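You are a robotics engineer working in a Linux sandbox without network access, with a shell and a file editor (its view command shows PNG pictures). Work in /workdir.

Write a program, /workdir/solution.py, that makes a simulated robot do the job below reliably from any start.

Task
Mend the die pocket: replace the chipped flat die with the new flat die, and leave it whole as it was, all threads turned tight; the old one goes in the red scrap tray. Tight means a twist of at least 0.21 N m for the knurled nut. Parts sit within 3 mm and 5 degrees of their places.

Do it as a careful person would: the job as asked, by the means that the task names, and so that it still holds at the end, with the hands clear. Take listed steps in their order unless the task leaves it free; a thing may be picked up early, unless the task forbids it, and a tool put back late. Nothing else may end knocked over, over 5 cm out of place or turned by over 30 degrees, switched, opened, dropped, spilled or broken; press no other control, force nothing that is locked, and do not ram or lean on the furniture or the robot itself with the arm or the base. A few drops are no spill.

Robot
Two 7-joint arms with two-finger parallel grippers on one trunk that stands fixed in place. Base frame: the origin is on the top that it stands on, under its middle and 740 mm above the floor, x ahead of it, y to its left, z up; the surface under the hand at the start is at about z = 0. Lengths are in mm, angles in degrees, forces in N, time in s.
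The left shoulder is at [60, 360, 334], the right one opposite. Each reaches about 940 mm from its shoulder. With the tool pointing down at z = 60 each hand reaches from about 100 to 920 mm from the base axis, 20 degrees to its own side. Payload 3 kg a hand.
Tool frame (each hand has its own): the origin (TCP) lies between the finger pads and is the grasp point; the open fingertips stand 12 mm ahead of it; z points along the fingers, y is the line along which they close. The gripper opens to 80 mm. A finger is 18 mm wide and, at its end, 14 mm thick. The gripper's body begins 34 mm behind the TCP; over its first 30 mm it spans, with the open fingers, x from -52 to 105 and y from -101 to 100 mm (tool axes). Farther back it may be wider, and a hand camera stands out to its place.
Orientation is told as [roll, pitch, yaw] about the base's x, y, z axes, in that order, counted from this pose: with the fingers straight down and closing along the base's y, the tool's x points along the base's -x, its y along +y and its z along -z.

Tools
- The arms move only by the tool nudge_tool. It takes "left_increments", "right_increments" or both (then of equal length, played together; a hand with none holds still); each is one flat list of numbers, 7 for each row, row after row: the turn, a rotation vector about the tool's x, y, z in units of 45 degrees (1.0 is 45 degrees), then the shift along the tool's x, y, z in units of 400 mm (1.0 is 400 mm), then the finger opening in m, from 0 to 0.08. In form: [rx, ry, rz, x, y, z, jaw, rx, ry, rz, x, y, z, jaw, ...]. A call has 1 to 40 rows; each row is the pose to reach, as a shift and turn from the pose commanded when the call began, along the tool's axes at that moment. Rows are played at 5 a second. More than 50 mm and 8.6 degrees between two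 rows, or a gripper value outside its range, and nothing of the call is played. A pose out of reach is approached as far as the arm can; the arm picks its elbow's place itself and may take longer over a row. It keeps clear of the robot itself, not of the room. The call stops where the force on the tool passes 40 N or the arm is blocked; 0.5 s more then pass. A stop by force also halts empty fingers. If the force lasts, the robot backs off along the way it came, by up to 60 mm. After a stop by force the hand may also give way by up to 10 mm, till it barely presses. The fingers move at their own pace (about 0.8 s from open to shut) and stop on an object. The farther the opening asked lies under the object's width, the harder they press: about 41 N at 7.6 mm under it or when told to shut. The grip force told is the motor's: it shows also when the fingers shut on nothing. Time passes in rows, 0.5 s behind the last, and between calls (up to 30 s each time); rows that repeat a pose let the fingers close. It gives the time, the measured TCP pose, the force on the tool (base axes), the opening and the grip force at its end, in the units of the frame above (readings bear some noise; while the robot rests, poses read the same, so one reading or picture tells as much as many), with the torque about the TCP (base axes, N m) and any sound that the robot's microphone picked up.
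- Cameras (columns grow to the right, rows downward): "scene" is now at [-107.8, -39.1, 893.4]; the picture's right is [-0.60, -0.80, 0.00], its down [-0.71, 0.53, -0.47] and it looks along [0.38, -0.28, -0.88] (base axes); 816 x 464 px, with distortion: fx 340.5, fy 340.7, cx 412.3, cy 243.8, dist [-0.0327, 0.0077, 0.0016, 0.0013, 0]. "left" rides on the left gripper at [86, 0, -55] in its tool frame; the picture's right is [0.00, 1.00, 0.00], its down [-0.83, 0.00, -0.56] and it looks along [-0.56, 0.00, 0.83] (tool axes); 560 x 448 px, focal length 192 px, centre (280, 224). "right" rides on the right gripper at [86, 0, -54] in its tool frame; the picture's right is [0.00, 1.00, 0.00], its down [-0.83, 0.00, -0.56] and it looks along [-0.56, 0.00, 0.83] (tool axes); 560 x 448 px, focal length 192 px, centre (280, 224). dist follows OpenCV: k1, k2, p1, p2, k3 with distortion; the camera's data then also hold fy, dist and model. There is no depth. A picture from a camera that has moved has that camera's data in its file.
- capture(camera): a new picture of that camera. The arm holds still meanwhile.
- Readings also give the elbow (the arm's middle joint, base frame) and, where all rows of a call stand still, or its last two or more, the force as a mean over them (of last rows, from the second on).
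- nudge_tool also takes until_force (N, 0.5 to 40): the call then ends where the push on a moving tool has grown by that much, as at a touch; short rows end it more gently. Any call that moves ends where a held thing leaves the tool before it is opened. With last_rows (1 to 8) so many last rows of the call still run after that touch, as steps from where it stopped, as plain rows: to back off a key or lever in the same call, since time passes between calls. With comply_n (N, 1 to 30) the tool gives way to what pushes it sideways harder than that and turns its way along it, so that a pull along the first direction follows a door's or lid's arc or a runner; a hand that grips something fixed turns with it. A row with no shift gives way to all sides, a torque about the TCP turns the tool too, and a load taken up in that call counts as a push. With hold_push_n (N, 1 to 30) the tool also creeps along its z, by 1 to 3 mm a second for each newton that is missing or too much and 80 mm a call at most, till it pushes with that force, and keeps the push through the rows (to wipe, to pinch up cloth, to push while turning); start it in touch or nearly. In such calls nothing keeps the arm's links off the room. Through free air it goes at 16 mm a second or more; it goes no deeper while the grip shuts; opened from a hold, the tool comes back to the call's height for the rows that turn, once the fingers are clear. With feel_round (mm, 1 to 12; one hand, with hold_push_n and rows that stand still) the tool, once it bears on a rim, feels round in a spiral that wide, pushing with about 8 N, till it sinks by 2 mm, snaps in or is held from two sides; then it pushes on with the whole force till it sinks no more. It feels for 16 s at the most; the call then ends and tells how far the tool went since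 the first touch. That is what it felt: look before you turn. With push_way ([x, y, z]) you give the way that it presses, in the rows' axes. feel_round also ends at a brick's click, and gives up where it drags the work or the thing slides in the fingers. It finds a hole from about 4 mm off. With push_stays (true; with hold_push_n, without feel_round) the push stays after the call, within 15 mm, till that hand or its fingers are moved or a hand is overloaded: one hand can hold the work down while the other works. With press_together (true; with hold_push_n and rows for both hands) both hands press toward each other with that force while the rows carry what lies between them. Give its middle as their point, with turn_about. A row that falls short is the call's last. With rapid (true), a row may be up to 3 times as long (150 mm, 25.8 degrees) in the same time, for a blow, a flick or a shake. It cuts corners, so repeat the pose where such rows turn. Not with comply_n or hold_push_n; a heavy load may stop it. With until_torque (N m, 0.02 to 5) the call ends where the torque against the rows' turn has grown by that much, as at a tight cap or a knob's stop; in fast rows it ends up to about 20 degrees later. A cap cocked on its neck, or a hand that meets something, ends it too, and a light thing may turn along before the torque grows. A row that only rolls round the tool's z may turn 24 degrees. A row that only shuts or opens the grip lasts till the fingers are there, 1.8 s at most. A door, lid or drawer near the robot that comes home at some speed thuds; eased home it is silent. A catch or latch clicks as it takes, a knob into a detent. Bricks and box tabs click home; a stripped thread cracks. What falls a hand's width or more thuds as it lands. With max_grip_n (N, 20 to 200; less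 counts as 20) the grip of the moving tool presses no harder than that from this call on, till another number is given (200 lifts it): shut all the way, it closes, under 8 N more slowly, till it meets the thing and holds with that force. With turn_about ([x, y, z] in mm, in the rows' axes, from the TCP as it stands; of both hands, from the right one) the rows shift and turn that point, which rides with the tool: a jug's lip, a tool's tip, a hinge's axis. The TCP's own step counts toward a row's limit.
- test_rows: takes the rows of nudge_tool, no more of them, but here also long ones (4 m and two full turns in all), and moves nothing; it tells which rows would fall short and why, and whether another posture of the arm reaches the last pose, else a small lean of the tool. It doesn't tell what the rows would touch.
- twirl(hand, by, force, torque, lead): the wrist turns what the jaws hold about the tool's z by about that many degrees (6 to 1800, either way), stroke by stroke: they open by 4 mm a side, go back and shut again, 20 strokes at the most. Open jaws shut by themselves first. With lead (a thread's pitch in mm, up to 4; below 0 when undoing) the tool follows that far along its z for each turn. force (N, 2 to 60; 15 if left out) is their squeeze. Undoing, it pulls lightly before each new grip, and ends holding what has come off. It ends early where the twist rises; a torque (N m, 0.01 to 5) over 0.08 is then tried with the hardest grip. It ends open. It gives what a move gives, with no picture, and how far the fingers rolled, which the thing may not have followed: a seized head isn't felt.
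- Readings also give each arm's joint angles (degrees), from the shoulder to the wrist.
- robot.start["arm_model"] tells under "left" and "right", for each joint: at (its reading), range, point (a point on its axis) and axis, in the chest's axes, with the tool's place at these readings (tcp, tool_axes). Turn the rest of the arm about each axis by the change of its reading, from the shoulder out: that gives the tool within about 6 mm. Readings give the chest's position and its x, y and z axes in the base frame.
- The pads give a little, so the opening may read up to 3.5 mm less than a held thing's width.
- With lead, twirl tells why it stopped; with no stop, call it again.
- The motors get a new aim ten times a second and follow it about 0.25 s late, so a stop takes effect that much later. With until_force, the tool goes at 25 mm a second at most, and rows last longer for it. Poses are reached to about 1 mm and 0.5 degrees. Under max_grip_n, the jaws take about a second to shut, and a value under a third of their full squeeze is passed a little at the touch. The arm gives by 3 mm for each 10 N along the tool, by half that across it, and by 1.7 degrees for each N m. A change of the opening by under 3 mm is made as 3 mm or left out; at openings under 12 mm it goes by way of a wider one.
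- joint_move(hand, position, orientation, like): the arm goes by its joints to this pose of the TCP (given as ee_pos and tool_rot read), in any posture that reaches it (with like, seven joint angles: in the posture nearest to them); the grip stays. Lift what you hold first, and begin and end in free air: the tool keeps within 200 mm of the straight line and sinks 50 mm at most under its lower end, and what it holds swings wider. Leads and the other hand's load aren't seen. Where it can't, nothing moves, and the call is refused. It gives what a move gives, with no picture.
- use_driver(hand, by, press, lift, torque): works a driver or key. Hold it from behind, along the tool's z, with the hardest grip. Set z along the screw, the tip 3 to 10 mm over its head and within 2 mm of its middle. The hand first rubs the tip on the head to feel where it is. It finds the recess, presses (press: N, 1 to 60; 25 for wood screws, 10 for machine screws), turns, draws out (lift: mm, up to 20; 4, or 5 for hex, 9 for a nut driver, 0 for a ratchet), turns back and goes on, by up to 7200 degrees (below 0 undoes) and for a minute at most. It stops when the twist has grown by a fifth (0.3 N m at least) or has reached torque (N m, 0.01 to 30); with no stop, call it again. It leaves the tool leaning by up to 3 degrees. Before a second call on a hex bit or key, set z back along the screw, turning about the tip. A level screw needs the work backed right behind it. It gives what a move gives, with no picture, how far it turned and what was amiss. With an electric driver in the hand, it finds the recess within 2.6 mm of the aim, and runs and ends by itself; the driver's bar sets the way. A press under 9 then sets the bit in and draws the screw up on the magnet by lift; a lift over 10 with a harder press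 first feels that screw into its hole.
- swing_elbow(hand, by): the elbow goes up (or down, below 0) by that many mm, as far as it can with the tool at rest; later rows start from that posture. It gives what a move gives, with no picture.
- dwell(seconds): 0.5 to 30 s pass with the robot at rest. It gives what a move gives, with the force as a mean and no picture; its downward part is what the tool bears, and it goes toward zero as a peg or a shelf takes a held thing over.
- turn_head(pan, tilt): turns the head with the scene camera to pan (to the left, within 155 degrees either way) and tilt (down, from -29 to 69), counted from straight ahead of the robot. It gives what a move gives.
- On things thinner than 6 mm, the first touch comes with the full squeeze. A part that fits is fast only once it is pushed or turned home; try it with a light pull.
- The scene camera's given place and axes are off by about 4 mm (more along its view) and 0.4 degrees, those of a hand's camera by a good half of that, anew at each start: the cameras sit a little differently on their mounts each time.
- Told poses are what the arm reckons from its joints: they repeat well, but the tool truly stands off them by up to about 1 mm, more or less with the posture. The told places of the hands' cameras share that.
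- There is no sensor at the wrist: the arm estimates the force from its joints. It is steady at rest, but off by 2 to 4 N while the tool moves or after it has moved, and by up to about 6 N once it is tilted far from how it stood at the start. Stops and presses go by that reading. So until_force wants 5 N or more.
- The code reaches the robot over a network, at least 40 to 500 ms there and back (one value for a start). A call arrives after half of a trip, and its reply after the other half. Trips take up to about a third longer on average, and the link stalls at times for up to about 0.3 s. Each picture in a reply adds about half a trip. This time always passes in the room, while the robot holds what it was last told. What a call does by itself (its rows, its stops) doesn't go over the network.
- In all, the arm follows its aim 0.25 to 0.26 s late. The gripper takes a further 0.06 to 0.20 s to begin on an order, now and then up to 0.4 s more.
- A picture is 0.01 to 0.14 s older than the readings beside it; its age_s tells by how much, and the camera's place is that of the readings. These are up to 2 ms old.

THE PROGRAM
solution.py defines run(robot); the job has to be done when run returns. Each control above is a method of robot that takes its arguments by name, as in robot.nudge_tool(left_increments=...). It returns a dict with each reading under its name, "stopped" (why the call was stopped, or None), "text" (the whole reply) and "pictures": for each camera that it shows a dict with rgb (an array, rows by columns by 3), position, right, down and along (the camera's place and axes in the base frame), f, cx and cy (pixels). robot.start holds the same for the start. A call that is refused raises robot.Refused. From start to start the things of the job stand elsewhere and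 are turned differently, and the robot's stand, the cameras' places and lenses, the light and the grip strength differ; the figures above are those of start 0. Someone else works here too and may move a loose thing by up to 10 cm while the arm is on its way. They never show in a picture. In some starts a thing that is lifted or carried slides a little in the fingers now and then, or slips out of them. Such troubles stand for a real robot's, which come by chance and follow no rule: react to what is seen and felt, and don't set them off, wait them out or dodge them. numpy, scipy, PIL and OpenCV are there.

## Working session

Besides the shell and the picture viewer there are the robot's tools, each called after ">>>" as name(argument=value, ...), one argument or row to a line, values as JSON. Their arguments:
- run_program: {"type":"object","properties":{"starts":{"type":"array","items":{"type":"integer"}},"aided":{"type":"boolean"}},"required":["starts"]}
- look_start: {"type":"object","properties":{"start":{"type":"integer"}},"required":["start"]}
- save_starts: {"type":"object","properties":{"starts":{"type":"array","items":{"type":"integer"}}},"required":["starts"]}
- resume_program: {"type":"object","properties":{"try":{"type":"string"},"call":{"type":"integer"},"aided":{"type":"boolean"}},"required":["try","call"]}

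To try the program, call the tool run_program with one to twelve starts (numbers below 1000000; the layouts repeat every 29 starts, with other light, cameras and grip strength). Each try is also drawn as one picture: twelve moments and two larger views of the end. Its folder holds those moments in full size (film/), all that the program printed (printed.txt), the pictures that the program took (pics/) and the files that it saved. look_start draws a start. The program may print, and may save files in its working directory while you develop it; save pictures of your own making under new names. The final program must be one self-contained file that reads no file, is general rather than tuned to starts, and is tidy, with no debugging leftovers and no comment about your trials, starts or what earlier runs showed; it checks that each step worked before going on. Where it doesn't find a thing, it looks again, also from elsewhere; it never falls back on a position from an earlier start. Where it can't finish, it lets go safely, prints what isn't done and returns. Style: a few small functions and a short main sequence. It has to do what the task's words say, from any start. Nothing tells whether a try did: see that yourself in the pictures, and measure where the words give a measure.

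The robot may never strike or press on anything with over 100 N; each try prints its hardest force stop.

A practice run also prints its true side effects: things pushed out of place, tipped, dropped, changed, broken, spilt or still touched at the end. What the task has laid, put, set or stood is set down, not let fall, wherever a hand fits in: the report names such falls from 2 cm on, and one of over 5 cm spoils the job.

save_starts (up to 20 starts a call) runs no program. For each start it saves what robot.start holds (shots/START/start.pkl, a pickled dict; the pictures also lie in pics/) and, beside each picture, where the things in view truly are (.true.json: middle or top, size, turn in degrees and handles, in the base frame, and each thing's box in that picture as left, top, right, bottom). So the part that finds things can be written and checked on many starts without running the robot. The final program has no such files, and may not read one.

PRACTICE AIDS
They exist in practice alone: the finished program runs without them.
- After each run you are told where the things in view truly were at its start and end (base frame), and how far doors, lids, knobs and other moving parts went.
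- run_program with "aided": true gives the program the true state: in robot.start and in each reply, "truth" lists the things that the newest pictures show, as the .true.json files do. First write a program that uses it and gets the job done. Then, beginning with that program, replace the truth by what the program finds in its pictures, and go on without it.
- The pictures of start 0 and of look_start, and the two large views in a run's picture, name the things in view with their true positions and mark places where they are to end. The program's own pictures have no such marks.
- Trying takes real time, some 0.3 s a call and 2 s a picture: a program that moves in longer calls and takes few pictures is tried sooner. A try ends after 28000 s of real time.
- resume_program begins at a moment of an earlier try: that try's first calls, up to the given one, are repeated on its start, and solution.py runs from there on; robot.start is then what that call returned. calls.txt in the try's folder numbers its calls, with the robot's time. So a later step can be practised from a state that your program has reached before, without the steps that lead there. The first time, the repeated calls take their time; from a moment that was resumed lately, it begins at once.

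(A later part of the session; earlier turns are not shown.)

```bash
cd /workdir; cat src/5_job.py
```

```text
# ---------------------------------------------------------------- the job

SURE, GOOD, FAIR = .68, .55, .42                        # qualities of a fit; a fair one does for what was expected
FLAT, FREE = (4, 4, 0, 0, 0, 4), (4, 4, 4, 5, 5, 5)     # how a thing may differ from a guess
HELD = (1.5, .3, 2, .3, 3, .3)                          # and how it may shift between the fingers
LOOKOUTS = [(330, -300), (120, -200), (330, 0), (330, 300), (420, -480), (120, 200)]
PITCHES = (0, 10, -10, 20, -20, 45, -45)

Grip = namedtuple('Grip', 'pose width opening')
Goal = namedtuple('Goal', 'host seats')                 # poses on a thing, any of which will do
TABLE = Goal(None, [])


class Job:
    def __init__(self, robot):
        self.robot, self.bench = robot, Bench()
        self.arms = [Arm(robot, side, self.bench) for side in ('left', 'right')]

    # ------------------------------------------------------------ looking

    def survey(self):
        """Find the things from above, choose the arm for the pocket, and take a close look with its camera."""
        bench = self.bench
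        for arm in self.arms:
            arm.park()
        self.robot.turn_head(pan=0, tilt=66)
        picture = self.robot.capture(camera='scene')['pictures']['scene']
        overview = View(picture, told_pose(picture))
        bench.measure(overview)
        for thing in (bench.pocket, bench.tray, bench.new_die):
            thing.place(next(bench.guesses(thing, [overview], True)))
        work = [bench.pocket.pose @ frame(x, 0, 60, yaw) for x in (-35, 35) for yaw in range(0, 360, 20)]
        self.arms.sort(key=lambda arm: arm.strain(work).clip(0, 100).sum())
        self.calibrate(self.find(bench.pocket, bench.pocket.pose[:2, 3]))
        for thing in (bench.new_die, bench.tray):
            self.find(thing, thing.pose[:2, 3])
        return True

    def calibrate(self, views):
        """Work out from pictures of the whole pocket how the camera sits on the hand."""
        arm, pocket = self.arm, self.bench.pocket
        fit = refine(Thing('', WHOLE), views, [], pocket.pose, FLAT, mount_give=arm.mount_give)
        pocket.place(fit.pose)
        arm.camera, arm.mount_give = arm.camera @ fit.mount, (0,) * 6

    def look_round(self, place):
        """Pictures of a place from four sides, or from as near to it as the hand gets."""
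        arm, views = self.arm, []
        inward = (HUB - place) / max(np.linalg.norm(HUB - place), 1)
        for wrist in np.array((-135, -45, 45, 135)) * (1 if arm.polar(arm.pose)[3] < 0 else -1):
            for shift, z in product((0, 40, 80, 130, 200), (125, 180)):
                pose = arm.upright(place + shift * inward, z, wrist)
                if arm.strain(pose) < 70 and arm.room(pose, arm.jaw) > 10 and arm.route(pose):
                    arm.travel(pose)
                    views.append(arm.look())
                    break
        return views

    def spot(self, thing, views, place):
        """The best fit of a thing that may be anywhere in these pictures, but is likeliest to lie near a place."""
        best = Fit(0, np.eye(4), np.eye(4))
        for lying in (True, False)[:1 + thing.loose] if views else ():
            for guess in chain([thing.pose], self.bench.guesses(thing, views, lying)):
                flips = [thing.rested(pose) if lying else pose for pose in guess @ FLIPS[:4 if thing.loose else 2]]
                for give in np.outer((1, 2), FLAT if lying else FREE):
                    fit = self.bench.fit(thing, views, flips, give, mount_give=self.arm.mount_give)
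                    doubt = .08 * (not lying) + np.clip(np.linalg.norm(fit.pose[:2, 3] - place) - 100, 0, 300) / 1200
                    if fit.quality - doubt > best.quality:
                        best = fit._replace(quality=fit.quality - doubt)
                    if best.quality > SURE:
                        return best
        return best

    def find(self, thing, place):
        """Look for a thing at a place, then wherever it seems to be, then all over the table."""
        places, seen = [place, *LOOKOUTS], []
        while places:
            seen.append(np.array(places.pop(0)))
            views = self.look_round(seen[-1])
            fit = self.spot(thing, views, seen[-1])
            distances = np.linalg.norm(seen - fit.pose[:2, 3], axis=1)
            if fit.quality > (GOOD if distances[-1] < 60 else SURE) and distances[-1] < 120:
                self.bench.settle(thing, fit.pose)
                return views
            if fit.quality > .3 and distances.min() >= 60:
                places.insert(0, fit.pose[:2, 3])
        raise GiveUp(f'the {thing.name} is nowhere to be seen')

    def confirm(self, thing, views):
        """Whether the pictures show the thing about where it is thought to be. If so, its pose is put right."""
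        before = thing.pose
        fit = self.bench.fit(thing, views, before @ FLIPS[:1 if thing.mark is None else 4],
                             FLAT if thing.tip(before) < 2 else FREE, .1, mount_give=self.arm.mount_give)
        if fit.quality < FAIR or np.linalg.norm(fit.pose[:3, 3] - before[:3, 3]) > 6:
            return False
        self.bench.settle(thing, fit.pose)
        return True

    def track(self, thing, view=None):
        """Make sure of a thing and of what it rests on. False if the hand had to go and look for one of them."""
        view = view or self.arm.look()
        for each in filter(None, (thing.host, thing)):
            if not self.confirm(each, [view]):
                self.find(each, self.arm.pose[:2, 3])
                return False
        return True

    def check_hold(self, view):
        """See how the part sits in the fingers; it may have slid down."""
        arm, part = self.arm, self.arm.load
        guesses = [raised(part.pose, -slide) for slide in (0, 3, 6)]
        fit = self.bench.fit(part, [view], guesses, HELD, axes=arm.pose[:3, :3])
        if fit.quality > FAIR:
            part.place(fit.pose, arm)

    # ------------------------------------------------------------ planning

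    def grips(self, arm, part):
        """The ways to take the part that touch nothing else, the easiest first."""
        options = []
        for twin, quarter in product(part.twins[:6] if part.round else FLIPS[:1], QUARTERS):
            upright = part.pose @ twin @ quarter
            length, width, height = part.half @ abs(quarter[:3, :3])
            if upright[2, 2] > .7 and abs(upright[2, 1]) < .5 and 10 * part.round < width < 30:
                for along, pitch in product((0, 7, -7, 14, -14, 25, -25, 36, -36), PITCHES):
                    lift = max(np.clip(height - 4, 4, 21) if not part.round else 4,
                               13.7 + abs(pitch) / 20 - part.depth(part.pose))
                    if abs(along) < length - 7:
                        options.append((upright @ frame(along, 0, lift, pitch=pitch), 2 * width, abs(along) + 2 * width))
        poses, widths, costs = map(np.array, zip(*options))
        strains, grips = arm.strain(poses), []
        for k in np.argsort(costs + strains / 2 + 1.5 * tilt(poses)):
            if strains[k] < 100 and tilt(poses[k]) < 50:
                grips += [Grip(poses[k], widths[k], widths[k] + play) for play in (16, 7)
                          if arm.room(poses[k], widths[k] + play, part if part.round else None) > .6][:1]
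        return grips

    def onto_seats(self, goal, part, hold):
        """Hand poses, with their costs, that bring the part, held like this, to the goal."""
        poses = (goal.host.pose @ np.array(goal.seats)[:, None] @ part.twins).reshape(-1, 4, 4) @ np.linalg.inv(hold)
        return poses, np.repeat(np.arange(len(goal.seats)), len(part.twins))

    def onto_table(self, spots, turns, tip, part, hold):
        """The same for the table, with at most so many turns left and so far to tip."""
        poses, costs = [], []
        pitches = [pitch for pitch in PITCHES if part.turns_left(frame(pitch=pitch) @ hold) <= turns
                   and part.tip(frame(pitch=pitch) @ hold) < tip]
        for (spot, cost), pitch, yaw in product(spots, pitches, range(0, 360, 30)):
            lying = frame(yaw=yaw, pitch=pitch) @ hold
            poses.append(frame(*(spot + (0, 0, part.depth(lying)) - lying[:3, 3]), yaw, pitch))
            costs.append(cost + abs(pitch) + self.arms[0].strain(frame(*spot, yaw + 180))[0].clip(0, 100) / 2)
        return np.array(poses), np.array(costs)

    def spots(self, part):
        """The best free spots of the table for the part, each with a cost."""
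        bench = self.bench
        poses = np.array([frame(*spot, 0) for spot in bench.spots])
        room = clearance(poses, [Box(frame(), np.zeros(3))], bench.obstacles(part)[1:]) - part.half[0]
        distance = np.linalg.norm(bench.spots - bench.pocket.pose[:3, 3], axis=1)
        strain = np.mean([self.arms[0].strain(poses @ frame(z=20, yaw=yaw)).clip(0, 100) for yaw in range(0, 360, 45)], 0)
        costs = 2 * (60 - room).clip(0) + (200 - distance).clip(0) + distance / 10 + 2 * strain
        costs += sum(40 * (np.linalg.norm(bench.spots - used, axis=1) < 70) for used in part.trail)
        costs += np.min([self.arm.strain(poses @ frame(z=20, yaw=yaw)) for yaw in range(0, 360, 90)], 0)
        return [(bench.spots[k], costs[k]) for k in np.argsort(np.where(room > 30, costs, np.inf))[:6]]

    def stages(self, part, goal):
        """Where to take a part, by preference: to the goal, or to the table, as near the right way up as can be."""
        direct = [partial(self.onto_seats, goal)] if goal.host and self.arm is self.arms[0] else []
        spots = self.spots(part)
        return direct + [partial(self.onto_table, spots, *limits) for limits in ((0, 8), (0, 28), (1, 8), (2, 8))]

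    def releases(self, stage, part, grip):
        """The best hand poses at which the part, taken with the hand at grip, can be let go at this stage."""
        arm, hold = self.arm, relative(grip, part.pose)
        poses, costs = stage(part, hold)
        if not len(poses):
            return []
        strains, width = arm.strain(poses), 2 * (part.half[0] if part.round else part.half @ abs(hold[1, :3]))
        fine = (strains < 100) & (tilt(poses) < 50) & (arm.room(poses, width + 8, part) > .3)
        order = np.argsort(costs + strains + abs(arm.polar(poses)[:, 3] - arm.polar(grip)[3]) / 20)
        return list(poses[order][fine[order]][:4])

    def can_reach(self, pose):
        return self.arm.route(raised(pose, HOVER), pose) is not None

    def choose_grip(self, part, goal):
        """A grip from which the part can be taken on, if there is one. The other arm helps if need be."""
        for arm in self.arms:
            grips, refused = self.grips(arm, part), set()
            if grips:
                self.use(arm)
            for stage, (k, grip) in product(self.stages(part, goal), enumerate(grips)):
                if k not in refused and (releases := self.releases(stage, part, grip.pose)):
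                    if not self.can_reach(grip.pose):
                        refused.add(k)
                    elif any(map(self.can_reach, releases)):
                        return grip
        return None

    def drags(self, arm, part):
        """Paths on which the shut fingers can slide the part toward the open, best lengthwise; the best first."""
        start, obstacles, options = part.pose, self.bench.obstacles(part)[1:], []
        top = start[2, 3] + part.depth(start) + 12
        touches = np.array([frame(*(start @ frame(along * part.half[0]))[:2, 3], top, yaw, pitch) for along, yaw, pitch
                            in product((0, .4, -.4, .75, -.75), range(0, 360, 20), (0, 20, -20, -35))])
        inward = np.degrees(np.arctan2(*(HUB - start[:2, 3])[::-1]))
        for way, length in product(inward + np.arange(-60, 61, 15), (50, 80, 120, 170)):
            path = np.array([frame(*step * frame(yaw=way)[:3, 0]) for step in range(0, length, 10)])
            room = clearance(path @ start, boxes(frame(), part.solids[:1]), obstacles)
            if room.min() > min(room[0] - 1, 5):
                sideways = abs(np.sin(np.radians(way - yaw_of(start))))
                options.append((arm.strain(path[-1] @ start @ FLIPS[:2]).min() - min(room[-1], 40) + 100 * sideways, path))
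        for _, path in sorted(options, key=lambda option: option[0]):
            drags = path @ touches[:, None]
            strains = arm.strain(drags).reshape(len(drags), -1).max(1)
            yield from [drags[k] for k in np.argsort(strains)[:20]
                        if strains[k] < 100 and arm.room(drags[k], 0, part).min() > 2][:2]

    def choose_release(self, part, goal):
        for stage in self.stages(part, goal):
            for release in self.releases(stage, part, self.arm.pose):
                if self.can_reach(release):
                    return release
        raise GiveUp(f'there is no place to put the {part.name}')

    # ------------------------------------------------------------ handling

    def use(self, arm):
        if arm is not self.arm:
            self.arm.park()
            self.arm = arm

    def drag(self, part):
        """Slide a part that no hand can take out of its corner."""
        for arm in self.arms:
            for drag in self.drags(arm, part):
                self.use(arm)
                if arm.route(raised(drag[0], HOVER), drag[0], drag[len(drag) // 2], drag[-1]):
                    before, arm.jaw = part.pose, 28
                    arm.travel(raised(drag[0], HOVER))
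                    if self.track(part) and part.is_at(before, 4, 6):
                        arm.set_jaw(0)
                        arm.lower(drag[0])
                        arm.press([drag[0]] * 4 + list(drag), 12)
                        part.place(drag[-1] @ relative(drag[0], before))
                        self.back_off(part)
                    return
        raise GiveUp(f'the {part.name} lies where no hand can take it')

    def approach(self, part, pose, opening):
        """Bring the open fingers round the part, following it if it is a little off. False if it has been moved."""
        arm, before = self.arm, part.pose
        arm.jaw = opening
        arm.travel(raised(pose, HOVER))
        if not self.track(part) or not part.is_at(before, 6, 6):
            return False
        hold = relative(pose, before)
        if part.round:
            pose = frame(*(part.pose - before)[:3, 3]) @ pose
        else:
            pose = min(part.pose @ part.twins @ np.linalg.inv(hold), key=arm.miss)
        arm.move(raised(pose, HOVER))
        arm.descend(pose)
        if not self.confirm(part, [arm.look()]) or np.linalg.norm((relative(arm.pose, part.pose) - hold)[:3, 3]) > 4:
            raise Mishap(f'the {part.name} is not between the fingers')
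        return True

    def lift(self, part, width):
        """Shut the fingers on the part and raise it. False if it is fast."""
        arm, hold = self.arm, relative(self.arm.pose, part.pose)
        arm.set_jaw(0)
        if not width - 4.5 < arm.gap < width + 2:
            raise Mishap(f'the fingers did not close on the {part.name}')
        hold[1, 3] = 0
        arm.load, arm.load_gap, arm.due = part, arm.gap, part.pose
        part.place(arm.pose @ hold, arm)
        if arm.move(raised(arm.pose, HOVER), until_force=13):
            self.let_go(arm.due)
            return False
        self.check_hold(arm.look())
        return True

    def let_go(self, pose):
        part, self.arm.load = self.arm.load, None
        self.bench.settle(part, pose)
        part.fell = False
        self.arm.set_jaw(self.arm.gap + 10)

    def put(self, part, goal):
        """Set the part down at the goal, or on the table if it has to be taken anew, and see where it rests."""
        arm = self.arm
        release = self.choose_release(part, goal)
        target = release @ part.offset
        host = self.bench.host_at(target)
        seat = relative(host.pose, target) if host else None
        arm.travel(raised(release, HOVER))
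        view = arm.look()
        self.check_hold(view)
        if host and not self.track(host, view):
            return
        arm.due = target = host.pose @ seat if host else target
        release = target @ np.linalg.inv(part.offset)
        arm.move(raised(release, HOVER))
        arm.lower(release)
        self.press_home(part, target)
        self.let_go(target)
        part.trail.append(target[:3, 3])
        arm.move(raised(arm.pose, HOVER))
        self.track(part)

    def press_home(self, part, target):
        """If the part bears too high up, it has slid in the fingers or it rests on a rim and has to be felt in."""
        for attempt in range(3):
            if part.pose[2, 3] > target[2, 3] + 1.5:
                self.check_hold(self.arm.look())
            if part.pose[2, 3] < target[2, 3] + 3.5:
                return
            if attempt < 2:
                self.arm.press([self.arm.pose] * 3, 8, feel_round=3)
        raise Mishap(f'the {part.name} does not go down into its place')

    def has_arrived(self, part, goal):
        if part.host is not goal.host or goal.host and part.fell:
            return False
        if goal.host is self.bench.pocket:
            return part.is_at(goal.host.pose @ goal.seats[0], 2.5, 4.5)
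        return part.pose[2, 3] - part.depth(part.pose) < 7

    def carry(self, part, goal):
        """Take the part one stage nearer to the goal. True once it is there."""
        if not self.arm.load:
            if self.has_arrived(part, goal):
                return True
            grip = self.choose_grip(part, goal)
            if grip is None:
                self.drag(part)
            if grip is None or not self.approach(part, grip.pose, grip.opening):
                return False
            self.read_label(part)
            if not self.lift(part, grip.width):
                raise Mishap(f'the {part.name} does not come free')
        self.put(part, goal)
        return False

    def read_label(self, part):
        """The new die goes in the way round that the old one's label shows."""
        if part is self.bench.old_die and self.bench.new_die.mark is None:
            self.bench.new_die.mark = Mark(self.arm.look().face(part.pose, part, (26, 44)), 3)

    def persist(self, step, *arguments):
        """Repeat a step until it has worked; after a mishap, back off and look for the step's part again first."""
        shaken = False
        for _ in range(20):
            try:
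                if shaken:
                    self.back_off(*arguments[:1])
                shaken = False
                if step(*arguments):
                    return
            except Mishap as mishap:
                print(f'Trying again: {mishap}.')
                shaken = True
        raise GiveUp('it failed again and again')

    def back_off(self, part=None):
        arm = self.arm
        if not arm.load:
            arm.set_jaw(max(arm.jaw, arm.gap + 8, 28))
        arm.move(raised(arm.pose, np.clip(125 - arm.pose[2, 3], 0, HOVER)), 2)
        if part and not arm.load:
            self.track(part)

    # ------------------------------------------------------------ threads

    def around(self, nut, yaw):
        return frame(*nut.pose[:2, 3], nut.pose[2, 3] + 4, yaw)

    def choose_stroke(self, nut):
        """The hand's yaw round the nut and the widest anticlockwise swing that it can make from there."""
        arm = self.arm
        for span in (160, 115, 69, 46):
            swings = [[self.around(nut, start + turn) for turn in np.linspace(0, span, 8)] for start in range(0, 360, 12)]
            swings = [swing for swing in swings if arm.strain(swing).max() < 100 and arm.room(swing, 40, nut).min() > .6
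                      and arm.polar(swing[0])[3] < arm.polar(swing[-1])[3]]
            for swing in sorted(swings, key=lambda swing: arm.strain(swing).max())[:3]:
                if arm.route(raised(swing[0], HOVER), swing[0], swing[-1]):
                    return yaw_of(swing[0]), span
        raise GiveUp('there is no room to turn the nut')

    def turn(self, nut, yaw, span, total):
        """Turn the nut anticlockwise by the total angle, in strokes from this yaw that are no wider than the span."""
        arm, count = self.arm, int(np.ceil(abs(total) / span))
        for _ in range(count):
            arm.move(self.around(nut, yaw), 1.8)
            arm.roll(0, total / count)
            if not 24 < arm.gap < 30:
                raise Mishap('the fingers did not close on the nut')
            nut.offset = raised(nut.seat, np.clip(self.height(nut) + total / count / 360 * PITCH, 0, THREAD))
            arm.roll(40, -total / count)

    def height(self, nut):
        return nut.offset[2, 3] - nut.seat[2, 3]

    def on_stud(self, nut):
        return nut.host is self.bench.pocket and nut.is_at(nut.host.pose @ raised(nut.seat, THREAD / 2), THREAD, 8)

    def unscrew(self, nut):
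        """Undo the nut until it lifts off its stud."""
        if self.arm.load or not self.on_stud(nut):
            return True
        yaw, span = self.choose_stroke(nut)
        if not self.approach(nut, self.around(nut, yaw), 44):
            return False
        self.turn(nut, yaw, span, 360 * (THREAD - self.height(nut)) / PITCH + 230)
        return self.lift(nut, 28)

    def screw_on(self, nut):
        """Set the nut on its stud, run it down, and tighten it until the wrist has twice felt more than enough twist."""
        arm, pocket = self.arms[0], self.bench.pocket
        if self.arm.load or nut.fell or not self.on_stud(nut):
            self.persist(self.carry, nut, Goal(pocket, [raised(nut.seat, THREAD)]))
        yaw, span = self.choose_stroke(nut)
        if not self.approach(nut, self.around(nut, yaw + span), 44):
            return False
        self.turn(nut, yaw + span, span, -360 * self.height(nut) / PITCH)
        checks = []
        while checks[-2:] != [True, True]:
            if len(checks) > 15:
                raise Mishap('the nut does not get tight')
            arm.move(self.around(nut, yaw + span), 1.8)
            checks.append(arm.twist(min(span, 120), 1.4 * TIGHT))
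            arm.move(self.around(nut, yaw + span), 1.8)
            self.turn(nut, yaw + span, span, -45)       # on to where the fingers slide on the knurl
        arm.move(raised(arm.pose, HOVER))
        self.track(nut)
        return nut.is_at(pocket.pose @ nut.seat, 2, 4)

    # ------------------------------------------------------------ finishing

    def inspect(self):
        bench = self.bench
        views = self.find(bench.pocket, bench.pocket.pose[:2, 3])
        for part in (bench.new_die, *bench.clamps, *bench.nuts):
            if not (self.confirm(part, views) and part.is_at(bench.pocket.pose @ part.seat, 3, 5)):
                raise GiveUp(f'the {part.name} does not seem to sit in its place')
        return True

    def withdraw(self):
        """Set down what is still in the hand, and take the hand away."""
        arm = self.arm
        if arm.load:
            arm.move(raised(arm.pose, -arm.pose[2, 3]), until_force=6)
            self.let_go(arm.load.pose)
        self.back_off()
        arm.park()
        return True


def run(robot):
    job = Job(robot)
    bench = job.bench
    in_tray = Goal(bench.tray, [frame(x, 0, z, yaw, roll=roll) for (z, roll), yaw, x
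                                in product(((8, 0), (1, 90)), (0, 25, -25), (0, 18, -18))])
    steps = [('find the pocket, the tray and the new die', job.survey)]
    for nut in bench.nuts:
        steps += [('undo a nut', job.unscrew, nut), ('lay a nut aside', job.carry, nut, TABLE)]
    steps += [('lay a clamp aside', job.carry, clamp, TABLE) for clamp in bench.clamps]
    steps += [('put the chipped die in the scrap tray', job.carry, bench.old_die, in_tray)]
    steps += [(f'put the {part.name} in its place', job.carry, part, Goal(bench.pocket, [part.seat]))
              for part in (bench.new_die, *bench.clamps)]
    steps += [('screw a nut on tight', job.screw_on, nut) for nut in bench.nuts]
    steps += [('check the whole pocket', job.inspect)]
    try:
        while steps:
            job.persist(*steps[0][1:])
            steps.pop(0)
        print('The die pocket is mended.')
    except GiveUp as reason:
        print(f'Stopped: {reason}. Not done: {"; ".join(step[0] for step in steps)}.')
    with suppress(GiveUp):
        job.persist(job.withdraw)
```

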